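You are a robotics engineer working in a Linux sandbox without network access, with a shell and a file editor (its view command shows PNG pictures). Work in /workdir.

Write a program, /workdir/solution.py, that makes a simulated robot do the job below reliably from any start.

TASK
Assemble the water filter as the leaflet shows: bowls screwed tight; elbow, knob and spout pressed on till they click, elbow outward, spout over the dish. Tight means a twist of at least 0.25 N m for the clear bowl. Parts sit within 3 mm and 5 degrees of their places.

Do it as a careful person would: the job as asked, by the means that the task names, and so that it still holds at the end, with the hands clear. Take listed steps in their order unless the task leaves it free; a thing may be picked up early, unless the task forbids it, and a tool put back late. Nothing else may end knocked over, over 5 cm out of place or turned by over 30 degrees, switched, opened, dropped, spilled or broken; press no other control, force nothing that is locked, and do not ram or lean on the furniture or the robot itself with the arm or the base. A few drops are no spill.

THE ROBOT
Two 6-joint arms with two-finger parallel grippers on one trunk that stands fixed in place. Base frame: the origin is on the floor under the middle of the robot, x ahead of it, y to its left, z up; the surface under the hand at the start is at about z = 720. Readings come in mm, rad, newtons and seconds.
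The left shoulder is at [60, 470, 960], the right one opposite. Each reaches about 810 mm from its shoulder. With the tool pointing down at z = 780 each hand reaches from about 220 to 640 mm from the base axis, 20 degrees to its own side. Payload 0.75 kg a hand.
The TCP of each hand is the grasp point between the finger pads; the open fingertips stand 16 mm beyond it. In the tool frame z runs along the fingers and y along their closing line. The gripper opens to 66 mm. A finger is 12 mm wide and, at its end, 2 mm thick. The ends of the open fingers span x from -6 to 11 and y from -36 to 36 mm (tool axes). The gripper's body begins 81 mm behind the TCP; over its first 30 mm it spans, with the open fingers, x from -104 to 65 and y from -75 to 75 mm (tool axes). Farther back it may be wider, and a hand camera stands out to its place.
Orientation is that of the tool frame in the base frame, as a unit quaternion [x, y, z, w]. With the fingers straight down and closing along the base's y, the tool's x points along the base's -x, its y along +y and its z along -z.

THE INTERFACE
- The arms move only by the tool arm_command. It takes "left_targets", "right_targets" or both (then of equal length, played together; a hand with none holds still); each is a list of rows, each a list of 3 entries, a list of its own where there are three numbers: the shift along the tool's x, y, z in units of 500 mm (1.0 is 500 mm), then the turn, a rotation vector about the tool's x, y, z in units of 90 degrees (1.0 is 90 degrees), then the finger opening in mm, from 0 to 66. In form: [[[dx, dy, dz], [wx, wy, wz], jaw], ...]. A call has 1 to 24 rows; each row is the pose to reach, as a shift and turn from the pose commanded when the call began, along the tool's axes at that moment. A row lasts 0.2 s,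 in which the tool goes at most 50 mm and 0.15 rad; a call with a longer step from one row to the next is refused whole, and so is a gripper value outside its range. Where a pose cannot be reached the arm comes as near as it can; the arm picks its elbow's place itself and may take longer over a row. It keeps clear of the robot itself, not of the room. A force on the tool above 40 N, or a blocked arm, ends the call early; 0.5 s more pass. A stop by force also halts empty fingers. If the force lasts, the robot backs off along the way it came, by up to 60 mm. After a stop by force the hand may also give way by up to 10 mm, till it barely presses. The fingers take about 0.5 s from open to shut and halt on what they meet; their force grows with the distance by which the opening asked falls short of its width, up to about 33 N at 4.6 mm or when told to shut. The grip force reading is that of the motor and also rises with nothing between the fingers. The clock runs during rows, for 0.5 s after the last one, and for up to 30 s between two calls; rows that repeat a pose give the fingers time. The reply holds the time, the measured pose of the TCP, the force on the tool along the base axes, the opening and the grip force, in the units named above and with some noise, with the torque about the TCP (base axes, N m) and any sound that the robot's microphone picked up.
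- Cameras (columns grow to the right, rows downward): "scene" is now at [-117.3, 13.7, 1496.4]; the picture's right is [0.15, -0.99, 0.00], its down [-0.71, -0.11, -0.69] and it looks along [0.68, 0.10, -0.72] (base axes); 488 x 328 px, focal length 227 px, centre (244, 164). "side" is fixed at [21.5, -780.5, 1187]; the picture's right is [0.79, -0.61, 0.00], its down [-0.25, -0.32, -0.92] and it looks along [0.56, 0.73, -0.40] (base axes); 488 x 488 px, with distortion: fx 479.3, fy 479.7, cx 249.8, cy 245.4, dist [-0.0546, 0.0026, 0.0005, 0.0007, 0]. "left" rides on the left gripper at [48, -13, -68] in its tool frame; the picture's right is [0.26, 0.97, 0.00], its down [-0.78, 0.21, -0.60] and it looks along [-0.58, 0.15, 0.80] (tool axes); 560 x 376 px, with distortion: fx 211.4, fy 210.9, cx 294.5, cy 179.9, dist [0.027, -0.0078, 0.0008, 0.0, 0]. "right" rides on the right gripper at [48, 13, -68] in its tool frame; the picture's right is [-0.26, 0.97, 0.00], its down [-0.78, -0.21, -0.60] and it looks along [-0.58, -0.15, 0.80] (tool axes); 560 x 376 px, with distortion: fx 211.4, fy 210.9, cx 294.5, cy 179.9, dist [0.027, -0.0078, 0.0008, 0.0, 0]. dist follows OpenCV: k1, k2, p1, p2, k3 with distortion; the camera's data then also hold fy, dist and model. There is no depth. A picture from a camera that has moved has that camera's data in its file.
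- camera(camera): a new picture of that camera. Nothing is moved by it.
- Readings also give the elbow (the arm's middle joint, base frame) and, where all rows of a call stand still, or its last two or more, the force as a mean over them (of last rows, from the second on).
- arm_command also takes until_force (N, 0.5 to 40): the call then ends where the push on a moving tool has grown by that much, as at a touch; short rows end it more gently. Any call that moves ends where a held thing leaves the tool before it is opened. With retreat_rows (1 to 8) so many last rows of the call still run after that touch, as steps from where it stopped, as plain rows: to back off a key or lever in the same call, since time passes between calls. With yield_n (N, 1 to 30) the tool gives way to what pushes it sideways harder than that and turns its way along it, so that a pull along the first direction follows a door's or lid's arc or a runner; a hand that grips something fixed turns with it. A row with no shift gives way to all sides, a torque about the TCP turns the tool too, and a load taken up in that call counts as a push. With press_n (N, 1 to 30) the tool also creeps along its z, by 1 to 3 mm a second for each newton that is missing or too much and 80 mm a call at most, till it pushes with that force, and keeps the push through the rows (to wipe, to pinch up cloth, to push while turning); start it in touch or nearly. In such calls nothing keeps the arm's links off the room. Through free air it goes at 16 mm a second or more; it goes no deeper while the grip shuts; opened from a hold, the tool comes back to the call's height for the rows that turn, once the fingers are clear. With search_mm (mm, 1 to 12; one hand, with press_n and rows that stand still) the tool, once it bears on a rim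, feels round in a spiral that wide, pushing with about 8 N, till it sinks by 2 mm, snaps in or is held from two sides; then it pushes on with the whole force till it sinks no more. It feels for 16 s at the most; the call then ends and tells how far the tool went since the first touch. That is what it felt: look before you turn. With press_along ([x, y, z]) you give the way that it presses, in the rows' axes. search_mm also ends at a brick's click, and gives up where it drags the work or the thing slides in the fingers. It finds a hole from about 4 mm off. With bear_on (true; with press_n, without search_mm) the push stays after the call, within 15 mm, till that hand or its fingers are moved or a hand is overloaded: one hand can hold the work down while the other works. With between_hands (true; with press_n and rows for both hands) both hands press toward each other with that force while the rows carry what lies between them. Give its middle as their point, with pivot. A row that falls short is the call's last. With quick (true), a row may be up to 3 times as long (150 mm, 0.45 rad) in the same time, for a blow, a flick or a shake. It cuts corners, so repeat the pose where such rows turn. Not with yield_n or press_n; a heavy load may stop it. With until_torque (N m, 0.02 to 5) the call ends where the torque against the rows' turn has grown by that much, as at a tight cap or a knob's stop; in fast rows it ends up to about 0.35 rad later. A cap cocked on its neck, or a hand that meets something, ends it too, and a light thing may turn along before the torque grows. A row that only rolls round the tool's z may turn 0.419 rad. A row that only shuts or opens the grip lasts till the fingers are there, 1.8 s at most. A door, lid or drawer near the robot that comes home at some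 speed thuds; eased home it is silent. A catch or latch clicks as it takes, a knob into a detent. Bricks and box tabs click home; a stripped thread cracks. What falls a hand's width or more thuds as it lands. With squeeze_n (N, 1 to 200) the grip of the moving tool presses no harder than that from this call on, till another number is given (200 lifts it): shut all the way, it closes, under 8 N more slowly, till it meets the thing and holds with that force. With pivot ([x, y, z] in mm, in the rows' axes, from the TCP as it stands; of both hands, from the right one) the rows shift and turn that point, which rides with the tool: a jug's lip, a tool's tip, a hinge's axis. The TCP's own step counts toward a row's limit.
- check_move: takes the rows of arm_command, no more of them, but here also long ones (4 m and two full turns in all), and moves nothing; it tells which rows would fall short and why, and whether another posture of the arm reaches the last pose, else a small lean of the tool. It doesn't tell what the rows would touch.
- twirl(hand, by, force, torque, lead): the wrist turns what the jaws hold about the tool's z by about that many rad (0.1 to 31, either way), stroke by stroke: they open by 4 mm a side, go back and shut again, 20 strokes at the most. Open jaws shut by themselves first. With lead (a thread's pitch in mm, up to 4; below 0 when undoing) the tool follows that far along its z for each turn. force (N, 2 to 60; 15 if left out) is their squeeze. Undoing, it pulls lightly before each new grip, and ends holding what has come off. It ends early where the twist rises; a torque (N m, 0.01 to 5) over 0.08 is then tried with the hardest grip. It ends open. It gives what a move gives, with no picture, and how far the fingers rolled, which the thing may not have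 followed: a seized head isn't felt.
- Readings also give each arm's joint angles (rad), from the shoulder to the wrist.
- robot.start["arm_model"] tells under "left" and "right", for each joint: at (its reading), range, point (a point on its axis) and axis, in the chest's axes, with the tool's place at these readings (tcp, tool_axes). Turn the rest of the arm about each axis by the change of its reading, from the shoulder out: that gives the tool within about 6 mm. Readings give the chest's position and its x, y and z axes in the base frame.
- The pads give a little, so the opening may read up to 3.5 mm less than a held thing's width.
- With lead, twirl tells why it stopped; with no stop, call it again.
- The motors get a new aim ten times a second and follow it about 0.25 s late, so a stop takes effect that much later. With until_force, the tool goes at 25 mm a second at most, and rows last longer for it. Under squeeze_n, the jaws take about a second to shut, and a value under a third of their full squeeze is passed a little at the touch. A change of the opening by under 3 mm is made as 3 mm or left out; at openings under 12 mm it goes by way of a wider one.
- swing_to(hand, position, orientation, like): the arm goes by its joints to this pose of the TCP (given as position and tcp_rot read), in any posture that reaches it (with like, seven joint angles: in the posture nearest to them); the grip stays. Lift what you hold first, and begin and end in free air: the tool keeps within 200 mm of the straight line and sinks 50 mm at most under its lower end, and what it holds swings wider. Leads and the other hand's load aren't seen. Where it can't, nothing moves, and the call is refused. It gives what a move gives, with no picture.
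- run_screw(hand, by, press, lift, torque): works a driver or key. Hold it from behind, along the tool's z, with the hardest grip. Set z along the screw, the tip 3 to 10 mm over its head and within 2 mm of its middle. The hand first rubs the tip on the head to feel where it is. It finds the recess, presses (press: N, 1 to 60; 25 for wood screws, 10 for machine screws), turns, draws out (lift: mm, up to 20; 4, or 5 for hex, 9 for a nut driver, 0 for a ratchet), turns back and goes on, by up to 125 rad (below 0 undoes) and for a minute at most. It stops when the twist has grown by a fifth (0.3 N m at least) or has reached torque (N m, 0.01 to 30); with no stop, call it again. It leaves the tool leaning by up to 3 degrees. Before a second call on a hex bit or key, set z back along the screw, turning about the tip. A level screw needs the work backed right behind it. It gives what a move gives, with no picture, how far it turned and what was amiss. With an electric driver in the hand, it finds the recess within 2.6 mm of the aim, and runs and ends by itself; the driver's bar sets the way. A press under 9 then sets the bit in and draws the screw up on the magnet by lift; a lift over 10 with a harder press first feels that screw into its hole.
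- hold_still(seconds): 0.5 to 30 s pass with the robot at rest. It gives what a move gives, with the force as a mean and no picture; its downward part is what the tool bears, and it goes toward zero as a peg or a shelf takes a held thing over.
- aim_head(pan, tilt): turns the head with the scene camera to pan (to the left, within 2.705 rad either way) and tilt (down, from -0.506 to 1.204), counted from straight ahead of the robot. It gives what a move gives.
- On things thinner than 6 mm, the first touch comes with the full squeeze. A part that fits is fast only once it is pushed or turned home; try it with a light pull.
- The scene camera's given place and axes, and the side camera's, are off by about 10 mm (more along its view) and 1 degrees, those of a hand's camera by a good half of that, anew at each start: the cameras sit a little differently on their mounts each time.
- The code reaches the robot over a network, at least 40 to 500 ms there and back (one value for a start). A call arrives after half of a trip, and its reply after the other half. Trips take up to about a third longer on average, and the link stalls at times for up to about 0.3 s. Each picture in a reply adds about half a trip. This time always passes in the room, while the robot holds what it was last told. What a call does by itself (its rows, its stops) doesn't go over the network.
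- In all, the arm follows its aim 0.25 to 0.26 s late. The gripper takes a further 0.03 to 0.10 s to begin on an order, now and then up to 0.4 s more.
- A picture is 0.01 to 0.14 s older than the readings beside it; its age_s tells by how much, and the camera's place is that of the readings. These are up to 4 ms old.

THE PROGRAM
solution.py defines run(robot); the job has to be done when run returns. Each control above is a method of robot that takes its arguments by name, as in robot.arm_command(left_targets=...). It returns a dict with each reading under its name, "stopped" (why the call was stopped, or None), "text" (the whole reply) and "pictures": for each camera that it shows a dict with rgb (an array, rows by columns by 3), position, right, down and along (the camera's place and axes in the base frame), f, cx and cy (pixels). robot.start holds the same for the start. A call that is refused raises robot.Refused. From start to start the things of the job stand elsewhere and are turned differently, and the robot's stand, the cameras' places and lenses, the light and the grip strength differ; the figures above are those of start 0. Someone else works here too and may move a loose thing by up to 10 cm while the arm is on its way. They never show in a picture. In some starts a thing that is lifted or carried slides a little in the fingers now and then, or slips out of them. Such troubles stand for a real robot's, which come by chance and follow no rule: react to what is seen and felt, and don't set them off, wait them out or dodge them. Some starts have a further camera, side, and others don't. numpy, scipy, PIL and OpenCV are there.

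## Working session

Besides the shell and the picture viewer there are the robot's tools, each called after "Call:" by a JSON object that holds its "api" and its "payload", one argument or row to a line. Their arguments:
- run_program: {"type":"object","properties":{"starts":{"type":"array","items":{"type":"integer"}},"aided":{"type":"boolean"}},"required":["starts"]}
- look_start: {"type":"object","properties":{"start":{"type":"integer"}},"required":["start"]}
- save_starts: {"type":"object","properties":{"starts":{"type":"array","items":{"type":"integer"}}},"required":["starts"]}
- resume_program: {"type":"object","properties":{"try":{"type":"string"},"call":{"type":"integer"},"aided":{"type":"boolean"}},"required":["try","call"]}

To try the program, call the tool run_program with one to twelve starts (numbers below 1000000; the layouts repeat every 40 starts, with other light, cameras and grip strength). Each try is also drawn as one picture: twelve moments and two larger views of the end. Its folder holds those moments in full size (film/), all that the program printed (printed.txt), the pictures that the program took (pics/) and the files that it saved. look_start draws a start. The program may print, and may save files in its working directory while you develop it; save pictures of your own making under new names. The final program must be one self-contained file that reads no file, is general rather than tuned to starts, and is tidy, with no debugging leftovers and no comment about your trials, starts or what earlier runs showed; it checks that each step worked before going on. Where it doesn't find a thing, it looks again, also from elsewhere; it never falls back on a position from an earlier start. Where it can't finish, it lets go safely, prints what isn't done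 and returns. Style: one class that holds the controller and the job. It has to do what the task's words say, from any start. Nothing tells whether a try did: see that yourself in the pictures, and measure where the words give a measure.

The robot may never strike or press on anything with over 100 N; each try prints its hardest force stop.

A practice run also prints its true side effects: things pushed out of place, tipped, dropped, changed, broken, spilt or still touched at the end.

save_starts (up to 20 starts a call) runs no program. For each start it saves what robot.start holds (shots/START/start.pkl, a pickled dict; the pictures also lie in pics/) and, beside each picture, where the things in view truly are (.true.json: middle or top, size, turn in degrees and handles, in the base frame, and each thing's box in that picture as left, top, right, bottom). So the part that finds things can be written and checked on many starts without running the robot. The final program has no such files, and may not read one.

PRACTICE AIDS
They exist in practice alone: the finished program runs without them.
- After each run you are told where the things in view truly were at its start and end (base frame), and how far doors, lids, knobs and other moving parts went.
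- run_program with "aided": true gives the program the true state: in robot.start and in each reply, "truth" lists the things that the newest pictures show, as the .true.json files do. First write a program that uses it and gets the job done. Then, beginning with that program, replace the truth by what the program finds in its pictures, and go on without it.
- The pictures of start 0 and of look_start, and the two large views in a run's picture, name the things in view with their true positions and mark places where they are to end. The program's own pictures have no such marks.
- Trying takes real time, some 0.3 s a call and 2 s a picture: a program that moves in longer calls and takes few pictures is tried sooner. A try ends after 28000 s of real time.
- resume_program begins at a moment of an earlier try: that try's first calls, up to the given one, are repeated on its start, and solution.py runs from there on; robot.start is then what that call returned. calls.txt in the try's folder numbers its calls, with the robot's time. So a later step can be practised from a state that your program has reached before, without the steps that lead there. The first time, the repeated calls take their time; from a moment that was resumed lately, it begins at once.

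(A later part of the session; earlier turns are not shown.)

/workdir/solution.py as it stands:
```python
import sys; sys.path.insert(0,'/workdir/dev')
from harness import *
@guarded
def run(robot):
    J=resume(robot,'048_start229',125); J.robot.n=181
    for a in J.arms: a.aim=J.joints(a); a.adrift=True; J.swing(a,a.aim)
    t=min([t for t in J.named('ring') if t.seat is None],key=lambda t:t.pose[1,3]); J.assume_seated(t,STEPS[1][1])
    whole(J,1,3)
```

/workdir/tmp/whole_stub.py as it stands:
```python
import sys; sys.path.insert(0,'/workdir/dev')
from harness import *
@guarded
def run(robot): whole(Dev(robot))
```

```bash
cd /workdir && cat dev/src/d_robot.py
```

```text
class Trouble(Exception):
    """A step did not work out."""


class OutOfReach(Trouble):
    """The arm came only as near as it could."""


class Blocked(Trouble):
    """The hand or its load met something unforeseen."""


class FilterAssembly:
    """The controller of the two arms and the job that they do."""

    def __init__(self, robot):
        self.robot, self.reply = robot, robot.start
        self.arms = [self.new_arm(name, side) for name, side in SIDES.items()]
        self.tables, self.sightings, self.base, self.things, self.unseen = {}, [], None, [], []
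        self.table = self.last_arm = None
        self.random = np.random.default_rng(0)

    def new_arm(self, name, side):
        arm = NS(name=name, side=side, root=np.array([60, 470 * side, 960.0]), errors=np.zeros(15), jaw=66.0, load=None,
                 home=np.array([0.15 * side, -0.25, 1.95, 0, 1.35, 0]), adrift=True, trend=np.zeros(6),
                 lag=LAG.copy(), lag_info=np.tile(np.diag([1, 10, 4, 100.0]), (6, 1, 1)))
        arm.mount = arm.given_mount = inv(self.read_pose(arm)) @ camera_pose(self.reply['pictures'][name])
        arm.aim = self.joints(arm)
        return arm

    # ------------------------------------------------------------ where the arms are

    def reading(self, arm, name):
        return np.array(self.reply[f'{arm.name}_{name}'], float)

    def read_pose(self, arm):
        return twist(np.r_[self.reading(arm, 'position'), Rotation.from_quat(self.reading(arm, 'tcp_rot')).as_rotvec()])

    def joints(self, arm):
        """The joint readings, from the tool's pose, which is read more finely than they are."""
        return joints_for(arm.root, self.read_pose(arm))

    def tool(self, arm, q=None, errors=None):
        """Where the tool truly is at these joint readings, or now."""
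        q, errors = self.joints(arm) if q is None else q, arm.errors if errors is None else errors
        return links(arm.root + errors[:3], q + errors[3:9])[-1] @ twist(errors[9:])

    def solve(self, arm, T):
        """The joint readings that truly give the tool poses T."""
        return joints_for(arm.root + arm.errors[:3], T @ inv(twist(arm.errors[9:]))) - arm.errors[3:9]

    # ------------------------------------------------------------ moving

    def swing(self, arm, q):
        """Goes to q through free air and thereby learns the commanded pose anew."""
        aim = q + dot(arm.lag, lag_terms(q, 0))
        T = links(arm.root, aim)[-1]
        with suppress(self.robot.Refused):
            self.reply = self.robot.swing_to(hand=arm.name, position=T[:3, 3].tolist(),
                                             orientation=Rotation.from_matrix(T[:3, :3]).as_quat().tolist())
            arm.aim, arm.adrift = aim, False

    def bearing(self, arm):
        """Where each joint stands in its band of friction, from -1 to 1."""
        if arm.adrift:
            return arm.trend
        q = self.joints(arm)
        middle, top = (dot(arm.lag, lag_terms(q, trend)) for trend in (0, 1))
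        return np.clip((arm.aim - q - middle) / np.maximum(top - middle, 1e-3), -1, 1)

    def send(self, arm, aims, may_stop=False, **options):
        """Commands these joint angles, one row each. Tells why the arm stopped, if it was meant to feel its way."""
        self.last_arm = arm
        T = links(arm.root, np.r_[[arm.aim], aims])[-1]
        steps = untwist(inv(T[:-1]) @ T[1:])
        parts = np.maximum(norm(steps[:, :3]) / 48, norm(steps[:, 3:]) / 0.14).astype(int) + 1
        aims = np.concatenate([np.linspace(a, b, n + 1)[1:] for a, b, n in zip([arm.aim, *aims], aims, parts)])
        for first in range(0, len(aims), 24):
            batch = aims[first:first + 24]
            steps = untwist(inv(links(arm.root, arm.aim)[-1]) @ links(arm.root, batch)[-1])
            rows = [[(step[:3] / 500).tolist(), (step[3:] / (np.pi / 2)).tolist(), float(arm.jaw)] for step in steps]
            self.reply = self.robot.arm_command(**{arm.name + '_targets': rows}, **options)
            arm.aim = batch[-1]
            if 'out of reach' in self.reply['text']:
                arm.aim, arm.adrift = self.joints(arm), True
                self.swing(arm, arm.aim)
                raise OutOfReach('the arm cannot go there')
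            if self.reply['stopped']:
                arm.aim, arm.adrift = self.joints(arm), True
                if 'left the tool' in self.reply['stopped']:
                    raise Trouble('the load has slipped out of the fingers')
                if not (may_stop or options):
                    raise Blocked(self.reply['stopped'])
                return self.reply['stopped']
        return None

    def follow(self, arm, path, pace=40.0, afresh=False, **options):
        """Follows a fine path of joint readings, easing in and out and making up for sag and friction.

        Afresh, the aims come from the model of the lag alone; else they go on from the last aim.
        """
        path = np.r_[[self.joints(arm)], path]
        T = links(arm.root, path)[-1]
        steps = untwist(inv(T[:-1]) @ T[1:])
        effort = np.max([norm(steps[:, :3]) / pace, norm(steps[:, 3:]) / 0.11, np.abs(np.diff(path, axis=0)).max(1) / 0.13], 0)
        effort = np.r_[0, np.cumsum(effort + 1e-9)]
        count = int(effort[-1] + 3) if effort[-1] > 0.5 else 1
        speed = np.minimum(3, np.minimum(np.arange(count + 1), count + 1 - np.arange(count + 1)))
        rows = np.stack([np.interp(np.cumsum(speed) / speed.sum() * effort[-1], effort, q) for q in path.T], 1)
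        trends = [self.bearing(arm)]
        for step in np.diff(rows, axis=0):
            trends.append(np.clip(trends[-1] + step / 0.002, -1, 1))
        terms, arm.trend = lag_terms(rows, np.array(trends)), trends[-1]
        aims = rows + dot(arm.lag, terms)
        fade = np.minimum(np.arange(count)[:, None] / 3, 1) if afresh else 0
        stopped = self.send(arm, aims[1:] + (arm.aim - aims[0]) * (1 - fade), **options)
        if afresh and count > 4 and not (stopped or arm.adrift):
            arm.lag_info += terms[-1][:, :, None] * terms[-1][:, None]
            gain = np.linalg.solve(arm.lag_info, terms[-1][..., None])[..., 0]
            arm.lag += gain * np.clip(rows[-1] - self.joints(arm), -0.01, 0.01)[:, None]
        return stopped

    def glide(self, arm, goal, pace=15.0, **options):
        """Moves the tool straight to a pose."""
        return self.follow(arm, self.line(arm, self.tool(arm), goal), pace, **options)

    def settle(self, arm, goal, point, axis, across=0.6):
        """Brings a point that rides with the tool to its place at the goal, most exactly across the axis.

        The big joints stick and slip, above all when they turn back, so small errors are left to the wrist.
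        """
        weights = np.r_[np.diag([3.0, 3, 0.7]) @ frame(np.zeros(3), axis, axis[[1, 2, 0]] + 0.1)[:3, :3].T @ np.eye(3, 6),
                        50 * np.eye(3, 6, 3)]

        def error(q):
            T = self.tool(arm, q)
            return np.concatenate([carry(goal, point) - carry(T, point), untwist(goal @ inv(T))[..., 3:]], -1)

        for attempt in range(6):
            q = self.joints(arm)
            miss, wanted = error(q), self.solve(arm, goal) - q
            free = np.abs(wanted) > np.where(wanted * self.bearing(arm) > 0, [4, 3, 6, 0, 0, 0], [8, 6, 12, 0, 0, 0]) * 1e-3
            there = norm(cross(miss[:3], axis)) < across * (1 + attempt / 5) and not free[:3].any()
            if there or norm(self.reading(arm, 'wrist_force')) > 14:
                break
            J = weights @ (miss - error(q + 1e-4 * np.eye(6))).T * 1e4 * free
            self.follow(arm, [q + 0.85 * np.linalg.solve(J.T @ J + 400 * np.eye(6), J.T @ weights @ miss)])
        self.note('settled', attempt, error(self.joints(arm)) * [1, 1, 1, 57, 57, 57])

    def arrive(self, arm, goal, point, way, across=0.6):
        """Comes to a pose along a way, stopping short at first so that no joint has to turn back."""
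        self.glide(arm, shift(-3.5 * way) @ goal, 8)
        self.settle(arm, goal, point, way, across)

    def relax(self, arm):
        """Aims at where the arm is, so that it stops pushing."""
        q = self.joints(arm)
        self.send(arm, np.tile(q + dot(arm.lag, lag_terms(q, 0)), (2, 1)))

    def press(self, arm, force, rows, aside=np.zeros(3), **options):
        """Pushes straight down with this force, moving aside meanwhile."""
        aims = joints_for(arm.root, shift(np.linspace(0 * aside, aside, rows)) @ links(arm.root, arm.aim)[-1])
        self.send(arm, aims, press_n=force, press_along=(-self.tool(arm)[2, :3]).tolist(), **options)
        arm.adrift = True

    def rock(self, arm, point):
        """Presses down while the hand rights itself about a point and leans back, which frees a load that is wedged on its peg."""
        tool, swing = self.tool(arm), np.radians(18 - np.abs(np.r_[-15:19:3, 18]))
        poses = links(arm.root, arm.aim)[-1] @ shift(point) @ spin(1, -np.sign(tool[2, 0]) * swing) @ shift(-point)
        self.send(arm, joints_for(arm.root, poses), press_n=6, press_along=(-tool[2, :3]).tolist())
        arm.adrift = True

    def push_till_click(self, arm, point):
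        """Pushes straight down at a point of the tool, ever harder. Tells whether something clicked.

        Each joint's aim leads by what that joint gives, so that no sideways force builds up.
        """
        start, top, lead = arm.aim, self.tool(arm)[2, 3], -GIVE * leverage(self.joints(arm), point)
        for force in (10, 18, 24, 29, 33, 35):
            more = np.clip(force - self.reading(arm, 'wrist_force')[2], 2, 10)
            stopped = self.send(arm, arm.aim + np.minimum(np.arange(1, 6) / 3, 1)[:, None] * more * lead, may_stop=True)
            clicked = any(sound in self.reply['text'] for sound in ('snap', 'click'))
            self.note('push', force, self.reading(arm, 'wrist_force'), self.tool(arm)[:3, 3], clicked, stopped)
            if clicked or stopped or self.tool(arm)[2, 3] < top - 14:
                break
        if not stopped:
            self.send(arm, np.linspace(arm.aim, start, 4)[1:])
        return clicked

    def twist_felt(self, arm):
        """The torque against a clockwise roll of the hand."""
        return -self.reading(arm, 'moment') @ self.read_pose(arm)[:3, 2]

    def line(self, arm, start, goal):
        """The joint readings along a straight way of the tool."""
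        step = untwist(inv(start) @ goal)
        count = int(max(norm(step[:3]) / 6, norm(step[3:]) / 0.04)) + 1
        return self.solve(arm, start @ twist(np.linspace(0, 1, count + 1)[1:, None] * step))

    def set_jaw(self, arm, opening, rows=1, **options):
        arm.jaw = opening
        self.send(arm, np.tile(arm.aim, (rows, 1)), **options)

    # ------------------------------------------------------------ looking

    def look(self, camera):
        """A new view from a hand or, with None, from the head."""
        name = camera.name if camera else 'scene'
        picture = self.robot.camera(camera=name)['pictures'][name]
        if name not in self.tables:
            self.tables[name] = table_colour(picture['rgb'])
        view = make_view(picture, self.tables[name])
        if camera:
            view.arm, view.width = camera, self.reading(camera, 'width')
            view.q = joints_for(camera.root, view.pose @ inv(camera.given_mount))
            view.tool = self.tool(camera, view.q)
            view.pose = view.tool @ camera.mount
            mask_fingers(view, camera.mount, view.width)
        return view

    def look_from(self, arm, q):
        """A view from this posture, or from as near to it as the arm comes."""
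        with suppress(OutOfReach):
            self.travel(arm, q)
        return self.look(arm)

    def calibrate_mount(self, arm):
        """Finds the camera's true place on the hand from the outlines of the fingers."""
        views = []
        for opening in (20, 42, 66):
            self.set_jaw(arm, opening, 3)
            views.append(self.look(arm))
            views[-1].free[:], views[-1].pose = 1, np.eye(4)
        forms, known, results = [finger_shape(view.width) for view in views], belief((5, 5, 10), 0.7), []
        for depth in (0, -14, 14):
            error = np.r_[0, 0, depth, 0, 0, 0.0]
            for reach in (45, 40, 30, 20, 14, 10, 6, 4, 3, 2):
                T, info, pull, hits = inv(arm.mount @ twist(error)), known, -known @ error, []
                for view, form in zip(views, forms):
                    edges = find_edges(view, form, T, reach)
                    miss, J = misses(view, edges, T)
                    slope = J[:, :3] @ T[:3, :3].T
                    J = -np.c_[slope, cross(carry(T, edges.points), slope)]
                    weighted = J.T * edges.weight / ((1 + (2 * miss / reach) ** 2) * (0.7 + 0.15 * reach)) ** 2
                    info, pull = info + weighted @ J, pull + weighted @ miss
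                    hits += list((edges.weight > 0) & (np.abs(miss) < 1))
                error += np.linalg.solve(info, pull)
            results.append((np.mean(hits), error))
        share, error = max(results, key=lambda result: result[0])
        self.note('mount', arm.name, share, error * [1, 1, 1, 100, 100, 100])
        if share > 0.6:
            arm.mount = arm.mount @ twist(error)
        return share > 0.6

    def sight_base(self, view, result):
        """Adds a sighting of the base and refits the errors of both arms and the base's place to all."""
        spread = 3 * np.linalg.inv(result.info + belief(50, 10)) + np.linalg.inv(belief(0.5, 0.12))
        self.sightings.append((view.arm.side, view.q, inv(view.arm.mount @ inv(view.pose) @ result.pose),
                               np.linalg.cholesky(np.linalg.inv(spread)).T))
        sides, q, seen, weights = map(np.array, zip(*self.sightings))

        def residuals(x):
            base, out = shift([x[0], x[1], TABLE]) @ spin(2, x[2]), np.zeros((len(q), 6))
            for arm, errors in zip(self.arms, x[3:].reshape(2, -1)):
                own = sides == arm.side
                if own.any():
                    out[own] = untwist(seen[own] @ inv(self.tool(arm, q[own], errors)) @ base)
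            return dot(weights, out[:, None])

        x = np.r_[self.base[:2, 3], yaw_of(self.base), self.arms[0].errors, self.arms[1].errors]
        known = np.diag(np.r_[0, 0, 0, ERROR_SPREAD ** -2, ERROR_SPREAD ** -2])
        for scale in (100, 5, 3):
            miss = residuals(x)
            J = np.stack([1e4 * (residuals(x + 1e-4 * e) - miss).ravel() for e in np.eye(len(x))], 1)
            weighted = J.T * np.repeat(1 / (1 + dot(miss, miss) / scale ** 2), 6)
            x = x - np.linalg.solve(weighted @ J + known, weighted @ miss.ravel() + known @ x)
        self.base = shift([x[0], x[1], TABLE]) @ spin(2, x[2])
        self.arms[0].errors, self.arms[1].errors = x[3:].reshape(2, -1)

    def spot_base(self, views):
        """Roughly where the base is."""
        for _, pose in best_of(match(chart(views), BASE, UPRIGHT, np.radians(np.arange(-30, 31, 3)), 1), 1):
            return pose
        raise Trouble('the base is nowhere to be seen')

    def calibrate_arm(self, arm):
        """Looks at the base from many postures, to learn how the arm's readings err."""
        targets = carry(self.base, block(0, np.arange(-90, 91, 10) + 40 * arm.side, DECK))
        good, tour = 0, self.viewpoints(arm, targets, 14)[::-1]
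        while tour and good < 10:
            view = self.look_from(arm, tour.pop(int(np.argmin(norm(tour - self.joints(arm)))) if good else -1))
            if good < 3:
                starts = [self.base @ shift([x, y, 0]) for x, y in zip(*mesh((0, -30, 30) if not good else 0, (0, -24, 24, -48, 48)))]
                result = max((fit([view], BASE.form, T, belief(15, 4), (24, 16, 10, 6, 4)) for T in starts), key=lambda r: r.count)
                result = fit([view], BASE.form, result.pose, belief(50, 10), (4, 3, 2))
            else:
                result = fit([view], BASE.form, self.base, belief(15, 4), (14, 8, 5, 3, 2))
            self.note('view', arm.name, result.share, result.count, untwist(inv(self.base) @ result.pose) * [1, 1, 1, 57, 57, 57])
            if result.share > 0.65 and result.count > 120:
                self.sight_base(view, result)
                good += 1
        if good < 5:
            raise Trouble(f'the {arm.name} camera does not make out the base')
        self.note('errors', arm.name, arm.errors * np.repeat([1, 57, 57, 1, 57], 3), self.base[:3, 3])

    def overview(self, arm, vary=0.0):
        """Views of this arm's half of the table from high above, from varied places if asked."""
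        views, arm.jaw = [], 66.0
        for x, y, z, heading, tilt in LOOKOUTS:
            change = vary * self.random.uniform((-0.04, -0.06, 0, 0, -0.1, -0.5), (0.04, 0, 0, 0, 0.1, 0.5))
            views.append(self.look_from(arm, self.solve(arm, pointing([x, y * arm.side, z], heading * arm.side, tilt)) + change))
        return views

    def calibrate(self):
        """Learns how the hands and their cameras truly lie. Returns views of the whole table."""
        self.sightings = []
        for arm in self.arms:
            self.swing(arm, arm.home)
        self.base = self.spot_base([self.look(None)])
        self.unseen = [(UNSEEN, self.base)]
        views = []
        for arm in self.arms:
            self.calibrate_mount(arm)
            self.calibrate_arm(arm)
            views += self.overview(arm)
        for view in views:
            view.pose = self.tool(view.arm, view.q) @ view.arm.mount
        return views

    def note(self, *words, **extra):
        pass
```

```bash
cd /workdir && cat dev/src/f_plan.py
```

```text
    # ------------------------------------------------------------ planning

    def obstacles(self, without=()):
        """The room and pose of all that stands about."""
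        things = [(thing.kind.room, thing.pose) for thing in self.things
                  if thing.pose is not None and not any(thing is other for other in without)]
        return [(BASE.room, self.base), (BODY, np.eye(4))] + things

    def in_the_way(self, arm):
        """All that an arm has to keep clear of as it travels."""
        busy = [(HAND, self.tool(other)) for other in self.arms if other is not arm and other.load]
        return self.obstacles([arm.load.thing] if arm.load else []) + self.unseen + busy

    @staticmethod
    def gaps(points, radii, obstacles):
        """The gap between each ball and the nearest obstacle, up to 30 mm."""
        gap = np.minimum(points[..., 2] - TABLE - radii, 30)
        radii, (x, y, z) = np.broadcast_to(radii, gap.shape), np.moveaxis(points, -1, 0).copy()
        reach = radii + 30
        for room, pose in obstacles:
            corners, pad = carry(pose, room.balls[:, :3]), room.balls[:, 3].max() + 2
            low, high = corners.min(0) - pad, corners.max(0) + pad
            near = (z - reach < high[2]) & (y + reach > low[1]) & (y - reach < high[1]) & (x + reach > low[0]) & (x - reach < high[0])
            if near.any():
                gap[near] = np.minimum(gap[near], distance(room, carry(inv(pose), points[near])) - radii[near])
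        return gap

    def clearance(self, arm, q, balls, obstacles):
        """The least gap around the forearm and the balls that ride with the tool, for each posture."""
        frames = links(arm.root + arm.errors[:3], q + arm.errors[3:9])
        points = np.concatenate([carry(frames[-1], balls[:, :3]), carry(frames[2], np.outer((-50, -110, -170), Z))], -2)
        return self.gaps(points, np.r_[balls[:, 3], 40, 40, 40], obstacles).min(-1)

    def swept_balls(self, arm):
        balls = hand_balls(arm.side, min(arm.jaw, 66) if arm.load is None else arm.load.width)
        if arm.load is None:
            return balls
        load = arm.load.thing.kind.room.balls
        return np.r_[balls, np.c_[carry(arm.load.pose, load[:, :3]), load[:, 3]]]

    @staticmethod
    def body_gap(arm, q):
        """How much nearer to its body the robot would let the hand come, roughly."""
        x, y, z = np.moveaxis(carry(links(arm.root, q)[-1], BODY_GUARD[:, :3]), -1, 0)
        trunk = np.hypot(np.maximum(x - 152, 0), np.maximum(np.abs(z - 800) - 12, 0))
        shoulder = np.hypot(np.maximum(np.hypot(x - arm.root[0], y - arm.root[1]) - 55, 0), np.maximum(z - 1020, 0))
        return (np.minimum(trunk, shoulder) - BODY_GUARD[:, 3]).min(-1)

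    def strain(self, arm, q):
        """A cost that grows as a posture nears the arm's limits or the robot's body."""
        room, gap = np.minimum(q - LOW, HIGH - q), self.body_gap(arm, q)
        cost = 2 * (np.maximum(1 - room / [0.3, 0.2, 0.45, 0.4, 0.35, 0.8], 0) ** 2).sum(-1) + 0.03 * (q[..., 3] ** 2 + q[..., 5] ** 2)
        cost += 10 * np.maximum(0.75 - q[..., 2], 0) + 0.3 * np.maximum(15 - gap, 0)
        return np.where((room.min(-1) > 0) & (gap > -14), cost, np.inf)

    def route(self, arm, goal):
        """A fine path in joint space that keeps clear of everything, through random waypoints if need be.

        Away from its ends it stays above the loose parts, since any of them may have been moved.
        """
        ends, balls = np.array([self.joints(arm), goal]), self.swept_balls(arm)
        obstacles, lever = self.in_the_way(arm), [600, 600, 500, 200, 280, 110]

        def room(q):
            height = (carry(self.tool(arm, q), balls[:, :3])[..., 2] - balls[:, 3]).min(-1) - TABLE
            return np.stack([self.clearance(arm, q, balls, obstacles), self.body_gap(arm, q), height], -1)

        def is_free(q, widening):
            away = norm((q[..., None, :] - ends) * lever)[..., None]
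            return (room(q) >= np.minimum((at_ends + away * widening).min(-2), [18, 18, 110])).all(-1)

        spread = self.random.uniform([-0.2, -0.6, -0.35, -0.2, -0.35, -0.2], [0.2, 0, 0.35, 0.2, 0.35, 0.2], (80, 6))
        share = np.clip(self.random.uniform(-0.7, 1.7, (80, 1)), 0, 1)
        nodes = ends[0] + share * (ends[1] - ends[0]) + spread * self.random.uniform(0.2, 1, (80, 1))
        rises = np.arange(1, 7)[:, None, None]
        raised = [ends + rises * [0, -0.08, 0, 0, 0.04, 0], self.solve(arm, shift(rises * 30 * Z) @ self.tool(arm, ends))]
        nodes = np.clip(np.r_[np.reshape(raised, (-1, 6)), nodes], LOW, HIGH)
        nodes, at_ends = np.r_[ends, [arm.home], nodes[(room(nodes) > [20, 20, 115]).all(1)]], room(ends) - [1, 1, 8]
        for widening in np.array([(0.1, 0.1, 0.45), (0.05, 0.05, 0.2), (0.02, 0.02, 0.05)]):
            lengths = norm((nodes[:, None] - nodes) * lever) + 60
            for detours in range(600):
                if detours == 40:
                    lengths *= [is_free((node + nodes) / 2, widening) for node in nodes]
                total, before = dijkstra(lengths, indices=1, return_predecessors=True)
                if not np.isfinite(total[0]):
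                    break
                stops = [0]
                while stops[-1] != 1:
                    stops.append(before[stops[-1]])
                legs = {leg: np.linspace(*nodes[list(leg)], int(lengths[leg] / 12)) for leg in zip(stops, stops[1:])}
                blocked = [leg for leg, path in legs.items() if not is_free(path, widening).all()]
                if not blocked:
                    return np.concatenate(list(legs.values()))
                for leg in blocked:
                    lengths[leg] = lengths[leg[::-1]] = 0
        raise Trouble('there is no free way for the arm')

    def travel(self, arm, goal):
        """Goes to a posture through free air, the other arm out of the way unless it holds something."""
        for other in self.arms:
            if other is not arm and not other.load and norm(self.joints(other) - other.home) > 0.15:
                self.follow(other, self.route(other, other.home), afresh=not other.adrift)
                self.swing(other, other.home)
        self.follow(arm, self.route(arm, goal), 30 if arm.load else 42, afresh=not arm.adrift)

    def pose_costs(self, arm, T, width, rise, others):
        """What it costs to bring the open hand to each pose along its fingers, and to raise it from there."""
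        q = self.solve(arm, np.stack([T, T @ shift(-STAND_OFF / 2 * Z), T @ shift(-STAND_OFF * Z), shift(rise * Z) @ T]))
        cost = self.strain(arm, q).max(0) + np.where(np.abs(q - q[0]).max((0, -1)) > 1.0, np.inf, 0) + 0.6 * (1 + T[:, 2, 2])
        for stage in range(4):
            live = np.isfinite(cost)
            gap = self.clearance(arm, q[stage, live], hand_balls(arm.side, opening_for(width)), others)
            cost[live] += np.where(gap < 1.2, np.inf, (stage == 0) * 3 / np.maximum(gap, 1))
        return cost

    def handling_costs(self, arm, kind, poses, rise, others, hooked=False, any_yaw=False):
        """For each pose of a thing and each hold on it, a cost and the tool's pose. A round thing is held from its best side."""
        poses = poses[:, None, None] @ spin(2, AROUND if kind.symmetric or any_yaw else [0.0])
        T = poses @ spin(0, HOOK * hooked) @ kind.holds[:, None]
        cost = np.where(T[..., 2, 2] < 0.2, (self.self_collisions(arm, kind) + kind.penalties / 2)[:, None], np.inf)
        if hooked:
            cost += self.strain(arm, self.solve(arm, poses @ shift([0, 5, -6]) @ spin(0, 0.6 * HOOK) @ kind.holds[:, None])) / 2
        for width in np.unique(kind.widths):
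            live = np.argwhere(np.isfinite(cost) & (kind.widths[:, None] == width))
            for batch in (tuple(live[first:first + 3000].T) for first in range(0, len(live), 3000)):
                cost[batch] += self.pose_costs(arm, T[batch], width, rise, others)
        return cost.min(2), np.take_along_axis(T, cost.argmin(2)[..., None, None, None], 2)[:, :, 0]

    @staticmethod
    def self_collisions(arm, kind):
        """Infinite for the holds in which the open hand would touch the thing itself."""
        balls = np.array([hand_balls(arm.side, opening_for(width)) for width in kind.widths])
        gaps = [distance(kind.room, carry(kind.holds @ shift(-back * Z), balls[..., :3])) - balls[..., 3] for back in (0, 15, 30)]
        return np.where(np.min(gaps, (0, 2)) < 2, np.inf, 0)

    def stopovers(self, thing, others):
        """Poses in which a thing can be set down to be taken anew, at roomy places that both hands reach well."""
        kind = thing.kind
        places = block(np.arange(200, 700, 12.0), np.arange(-500, 500, 12.0), TABLE + 3)
        room = np.min([distance(other, carry(inv(pose), places)) for other, pose in others] + [inside(self.table, places) - 12], 0)
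        room[room < np.abs(kind.room.balls[:, 1]).max() + 16] = -np.inf
        away, sites = np.array([norm(places - arm.root) for arm in self.arms]), []
        own = np.abs(away[norm(thing.pose[:3, 3] - [arm.root for arm in self.arms]).argmin()] - 450)
        for cost in 4 * [away.max(0) - 3 * np.minimum(room, 60), own - 4 * np.minimum(room, 100), away.max(0) - 4 * np.minimum(room, 100)]:
            best = np.argmin(np.where(room > 0, cost, np.inf))
            if room[best] > 0:
                sites.append(places[best] - 3 * Z)
                room[norm(places - places[best]) < 70] = -np.inf
        poses = [np.zeros((0, 4, 4))]
        for rest in kind.rests[:2 if thing.name == 'spout' else 3]:
            upright = rest[2, 2] > 0.9
            if upright or abs(thing.pose[2, 2]) < 0.5 and (kind.symmetric or rest[2, 1] * thing.pose[2, 1] > 0):
                yaws = spin(2, [0.0] if upright and kind.symmetric else AROUND[::2])
                poses += [shift(site) @ yaws @ shift(-carry(rest, kind.middle) * [1, 1, 0]) @ rest for site in sites[:9 if len(yaws) > 1 and thing.name != 'spout' else None]]
        poses = np.concatenate(poses)
        points = carry(poses, kind.room.balls[:, :3])
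        free = (self.gaps(points + 20 * Z, 16, [(other, shift(20 * Z) @ pose) for other, pose in others]) > 0) & (inside(self.table, points) > 20)
        return poses[free.all(1)]

    def rack_places(self, ring):
        """The free places on the rack, where a ring can be set down to be taken anew."""
        taken = [other.pose[:3, 3] for other in self.named('ring') if other is not ring and other.pose is not None]
        poses = [rack.pose @ shift([0, y, 12]) for rack in self.named('rack') if rack.pose is not None for y in range(-90, 91, 20)]
        return np.reshape([pose for pose in poses if all(norm(pose[:3, 3] - place) > 64 for place in taken)], (-1, 4, 4))

    def plan(self, thing, seat, later=None, early=False):
        """The next move of a thing toward its seat: the arm, the hold, and where it is taken and put.

        later holds the obstacles as they will be at the thing's turn. An early move is made before they are there.
        Where there is no better way, the fingertips may graze what the thing lies on.
        """
        kind, now = thing.kind, self.obstacles([thing])
        later, balls, ring = later or now, kind.room.balls, thing.name == 'ring'

        def options(*task):
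            return [np.stack(part) for part in zip(*(self.handling_costs(arm, kind, *task) for arm in self.arms))]

        sunk = max(TABLE - (carry(thing.pose, balls[:, :3])[:, 2] - balls[:, 3]).min(), 0)
        for graze in (0, 2, 4):
            poses = np.array([shift((sunk + graze) * Z) @ thing.pose, shift(kind.drop * Z) @ self.base @ seat])
            take, take_at = options(poses[:1], self.lift_for(thing), now if early else later)
            take += graze
            if take.min() < 6:
                break
        for arm, tool in thing.tried:
            take[int(arm.side < 0)] += 3 * (norm(untwist(inv(tool) @ take_at[int(arm.side < 0), 0]) / [150, 150, 150, 1, 1, 1]) < 0.3)
        put, put_at = options(poses[1:], kind.rise - kind.drop, later, ring, thing.name == 'spout')
        put[..., (kind.penalties > 0) & (thing.name in ('ring', 'spout'))] = np.inf
        take[..., kind.penalties == 0] += 20 * (ring and thing.pose[2, 2] < 0.97)  # A leaning ring needs a deep pinch.
        for arm, cost in zip(self.arms, put):
            _, y, z = carry(inv(arm.mount) @ inv(kind.holds), np.zeros(3)).T
            cost += 4 * np.clip((np.abs(y) / np.maximum(z, 1) - 0.45) / 0.3, 0, 1)
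        costs = first = np.concatenate([take, put + (np.inf if early else 0)], 1)
        if early or (take + put).min() > (12 if ring else REGRASP + 1.5):
            poses = np.r_[poses, self.rack_places(thing) if ring else self.stopovers(thing, now + later if early else later)]
            costs = np.concatenate([take + np.inf, put, options(poses[2:], LIFT, later)[0] + 8 * ring], 1)
            via, via_at = options(shift(3 * Z) @ poses[2:], LIFT, now if early else later)
            first, put_at = np.concatenate([first, via], 1), np.concatenate([put_at, via_at], 1)
        legs = np.array([(take + first).min((0, 2))] + [(costs[:, i, None] + costs).min((0, 2)) for i in range(1, len(poses))]) + REGRASP
        total, before = dijkstra(np.where(np.isfinite(legs), legs, 0).T, indices=1, return_predecessors=True)
        if not np.isfinite(total[0]):
            return NS(cost=np.inf)
        to = before[0]
        side, hold = np.unravel_index((take[:, 0] + first[:, to]).argmin(), take[:, 0].shape)
        return NS(cost=total[0] - REGRASP, thing=thing, arm=self.arms[side], width=kind.widths[hold], seat=seat, grip=inv(poses[0]) @ take_at[side, 0, hold],
                  put=put_at[side, to - 1, hold], stopover=None if to == 1 else poses[to])

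    def outlook(self, thing):
        """A part's seat, and the obstacles as they will be at its turn."""
        turn = max(index for index, (name, _) in enumerate(STEPS) if name == thing.name)
        gone = [thing] + [other for name, _ in STEPS[:turn] for other in self.named(name)]
        return STEPS[turn][1], self.obstacles(gone) + [(KINDS[name].room, self.base @ seat) for name, seat in STEPS[:turn]]

    def next_move(self, things, seat):
        """The best move, if any, of one of these like parts toward a seat, or else of another part that is in their way.

        Rings go straight to their necks, so they are shared out among all the free ones.
        """
        things = [thing for thing in things if norm((self.base @ seat - thing.pose)[:3, 3]) < 70] or things
        name, first = things[0].name, things[0]
        if name in CANDLES and first.pose[2, 2] < 0.5:
            cost, first.pose = self.plan(first, seat).cost, first.pose @ END_FOR_END
            if self.plan(first, seat).cost > cost:
                first.pose = first.pose @ END_FOR_END
        moves = [self.plan(thing, seat) for thing in things]
        free = [neck for neck in self.free_seats('ring') if neck is not seat]
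        costs = [[move.cost for move in moves]] + [[min(self.plan(thing, neck).cost, 20) for thing in things] for neck in free]
        order = min(permutations(range(len(things))), key=lambda order: sum(row[i] for row, i in zip(costs, order)))
        if np.isfinite(moves[order[0]].cost):
            return moves[order[0]]
        others = [other for other in self.things if other.name in MOVABLE - {name} and other.seat is None and other.pose is not None]
        for thing, other in product(things, others):
            if norm((other.pose - thing.pose)[:3, 3]) < 220 and np.isfinite(self.plan(thing, seat, self.obstacles([thing, other])).cost):
                move = self.plan(other, *self.outlook(other), early=True)
                if np.isfinite(move.cost):
                    return move
        return None

    def plan_shove(self, thing):
        """How the fingertips best push a thing along the table, toward where it is easier to take."""
        kind, others, middle = thing.kind, self.obstacles([thing]), carry(thing.pose, thing.kind.middle)
        axis = thing.pose[:3, 0 if abs(thing.pose[2, 2]) > 0.7 else 2]
        heading, length = mesh(np.arctan2(axis[1], axis[0]) + AROUND[::2], (40, 80, 120, 160, 200))
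        ways = spin(2, heading)[:, :3, 0] * length[:, None]
        balls, ends = kind.room.balls, shift(ways) @ thing.pose
        raised = shift(np.linspace(0, 1, 9)[:, None, None] * ways + 30 * Z) @ thing.pose
        gap = self.gaps(carry(raised, balls[:, :3]), balls[:, 3], [(room, shift(30 * Z) @ pose) for room, pose in others]).min(-1)
        free = (gap > np.minimum(gap[0] - 2, 2)).all(0) & (inside(self.table, carry(ends, balls[:, :3])) > 30).all(1)
        ways_up = [UPRIGHT, END_FOR_END] if thing.name in CANDLES and thing.pose[2, 2] < 0.5 else [UPRIGHT]
        take = np.min([self.handling_costs(arm, kind, shift(2 * Z) @ ends @ way_up, LIFT, others)[0].min(1)
                       for arm, way_up in product(self.arms, ways_up)], 0)
        worth = np.where(free, take + length / 60 + 2 * np.abs(np.sin(heading - heading[0])), np.inf)
        turns = pointing(np.zeros(3), *np.radians(mesh(range(0, 360, 30), range(0, 61, 15), range(0, 360, 45))))
        for way in (ways[index] for index in np.argsort(worth) if np.isfinite(worth[index])):
            behind = middle - np.arange(120)[:, None] * unit(way)
            tip = behind[np.flatnonzero(distance(kind.room, carry(inv(thing.pose), behind)) < 14).max(initial=0)]
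            starts, options = shift([*tip[:2], np.clip(tip[2], TABLE + 7, TABLE + 19)]) @ turns @ shift(-TIP), []
            for arm in self.arms:
                cost = self.pose_costs(arm, starts, 0, LIFT, self.obstacles())
                for length in np.arange(norm(way), 30, -20)[::-1]:
                    part = length * unit(way)
                    cost = np.maximum(cost, self.pose_costs(arm, shift(part) @ starts, 0, LIFT, others))
                    options.append(NS(cost=cost.min() + norm(way - part) / 20, thing=thing, arm=arm, way=part,
                                      start=starts[cost.argmin()]))
            shove = min(options, key=lambda option: option.cost)
            if shove.cost < 10:
                return shove
        return None

    def plan_turn(self, thing):
        """The arm, the hold and the yaws by which a part that stands on its peg is best turned toward its place."""
        kind, seat, moves = ON_PEG[thing.name], self.base @ thing.seat, []
        yaw = yaw_of(inv(seat) @ thing.pose)
        for end in [yaw] if kind.symmetric else [0, np.copysign(2 * np.pi, yaw)]:
            yaws = np.linspace(yaw, end, int(abs(yaw - end) / 0.2) + 2)
            to_do = np.where(yaws == end, 0, np.where(np.abs(yaws - yaw) > 0.4, REGRASP + 2 * np.abs(yaws - end), np.inf))
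            for arm in self.arms:
                cost, tools = self.handling_costs(arm, kind, seat @ spin(2, yaws), 10, self.obstacles([thing]))
                cost = np.maximum.accumulate(cost) + to_do[:, None] + abs(yaw - end) / 3 + 6 * thing.pressed * (kind.holds[:, 2, 3] > 90)
                last, hold = np.unravel_index(cost.argmin(), cost.shape)
                moves.append(NS(cost=cost.min(), thing=thing, arm=arm, width=kind.widths[hold], grip=inv(seat @ spin(2, yaw)) @ tools[0, hold],
                                yaws=yaws[:last + 1], arrives=yaws[last] == end))
        move = min(moves, key=lambda move: move.cost)
        if not np.isfinite(move.cost):
            raise Trouble(f'no hand can press the {thing.name} on')
        return move

    def lift_for(self, thing):
        """How far a thing has to go straight up to be clear."""
        return max(thing.kind.rise, LIFT) if distance(BASE.room, (inv(self.base) @ thing.pose)[:3, 3]) < 8 else LIFT

    def best_pose(self, poses, costs, opening, thing):
        """The arm and the one of these tool poses that are best for working on a thing from above."""
        options = []
        for arm in self.arms:
            q = self.solve(arm, shift(np.outer((0, LIFT), Z))[:, None] @ poses)
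            gap = self.clearance(arm, q, hand_balls(arm.side, opening), self.obstacles([thing])).min(0)
            options += zip(costs + self.strain(arm, q).max(0) + np.where(gap < 1, np.inf, 3 / np.maximum(gap, 1)), [arm] * len(poses), poses)
        cost, arm, pose = min(options, key=lambda option: option[0])
        if not np.isfinite(cost):
            raise Trouble(f'no hand can get at the {thing.name}')
        return arm, pose

    def stroke_for(self, bowl):
        """The arm and the tool's poses, seen from the seat, for a long stroke round a bowl with the hand as upright as can be."""
        tilts, options = np.radians(np.arange(-35, 36, 7)), []
        T = spin(2, -np.radians(np.arange(0, 500, 10))) @ (pointing(80 * Z, 0, tilts) @ shift(-8 * Z))[:, None]
        for arm in self.arms:
            q = self.solve(arm, shift(np.outer((0, 35), Z))[:, None, None] @ self.base @ bowl.seat @ T)
            gap = self.clearance(arm, q, hand_balls(arm.side, 66), self.obstacles([bowl])).min(0)
            cost = self.strain(arm, q).max(0) + 4 * np.abs(tilts)[:, None] + np.where(gap < 4, np.inf, 3 / np.maximum(gap, 1))
            for count in (14, 11, 8, 5):
                worst = np.lib.stride_tricks.sliding_window_view(cost, count, 1).max(-1) + 10 / count
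                tilt, first = np.unravel_index(worst.argmin(), worst.shape)
                options.append((worst.min(), arm, T[tilt, first:first + count]))
        cost, arm, stroke = min(options, key=lambda option: option[0])
        if not np.isfinite(cost):
            raise Trouble('no hand can turn the bowl')
        self.note('stroke', arm.name, cost, len(stroke), np.degrees(angle(stroke[0, :3, 2], -Z)))
        return arm, stroke
```

```bash
cd /workdir && python3 dev/final.py tmp/fin.py; awk '{l=length($0)} l>120{a++} l>125{b++} l>130{c++} END{print a,b,c}' tmp/fin.py; which black yapf autopep8 ruff flake8 pyflakes; cat tmp/ed.py; cp tmp/whole_stub.py solution.py; df -h /workdir | tail -1; free -m | head -2; du -sh runs
```

```text
unused local plan cost
unused local plan cost
unused global _
1963 lines; longest 174 ; >130: 39
97 66 39
def sub(f,a,b,n=1):
    p='/workdir/dev/src/'+f+('' if f.endswith('.py') else '.py'); s=open(p).read(); assert s.count(a)>=1,(f,a); assert n!=1 or s.count(a)==1,('many',f,a); open(p,'w').write(s.replace(a,b))
/dev/vda        252G  5.0G   77G   7% /
               total        used        free      shared  buff/cache   available
Mem:            3984         374        3489          13         365        3610
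3.4G	runswhich: no black in (/usr/local/sbin:/usr/local/bin:/usr/sbin:/usr/bin:/sbin:/bin)
which: no yapf in (/usr/local/sbin:/usr/local/bin:/usr/sbin:/usr/bin:/sbin:/bin)
which: no autopep8 in (/usr/local/sbin:/usr/local/bin:/usr/sbin:/usr/bin:/sbin:/bin)
which: no ruff in (/usr/local/sbin:/usr/local/bin:/usr/sbin:/usr/bin:/sbin:/bin)
which: no flake8 in (/usr/local/sbin:/usr/local/bin:/usr/sbin:/usr/bin:/sbin:/bin)
which: no pyflakes in (/usr/local/sbin:/usr/local/bin:/usr/sbin:/usr/bin:/sbin:/bin)
```

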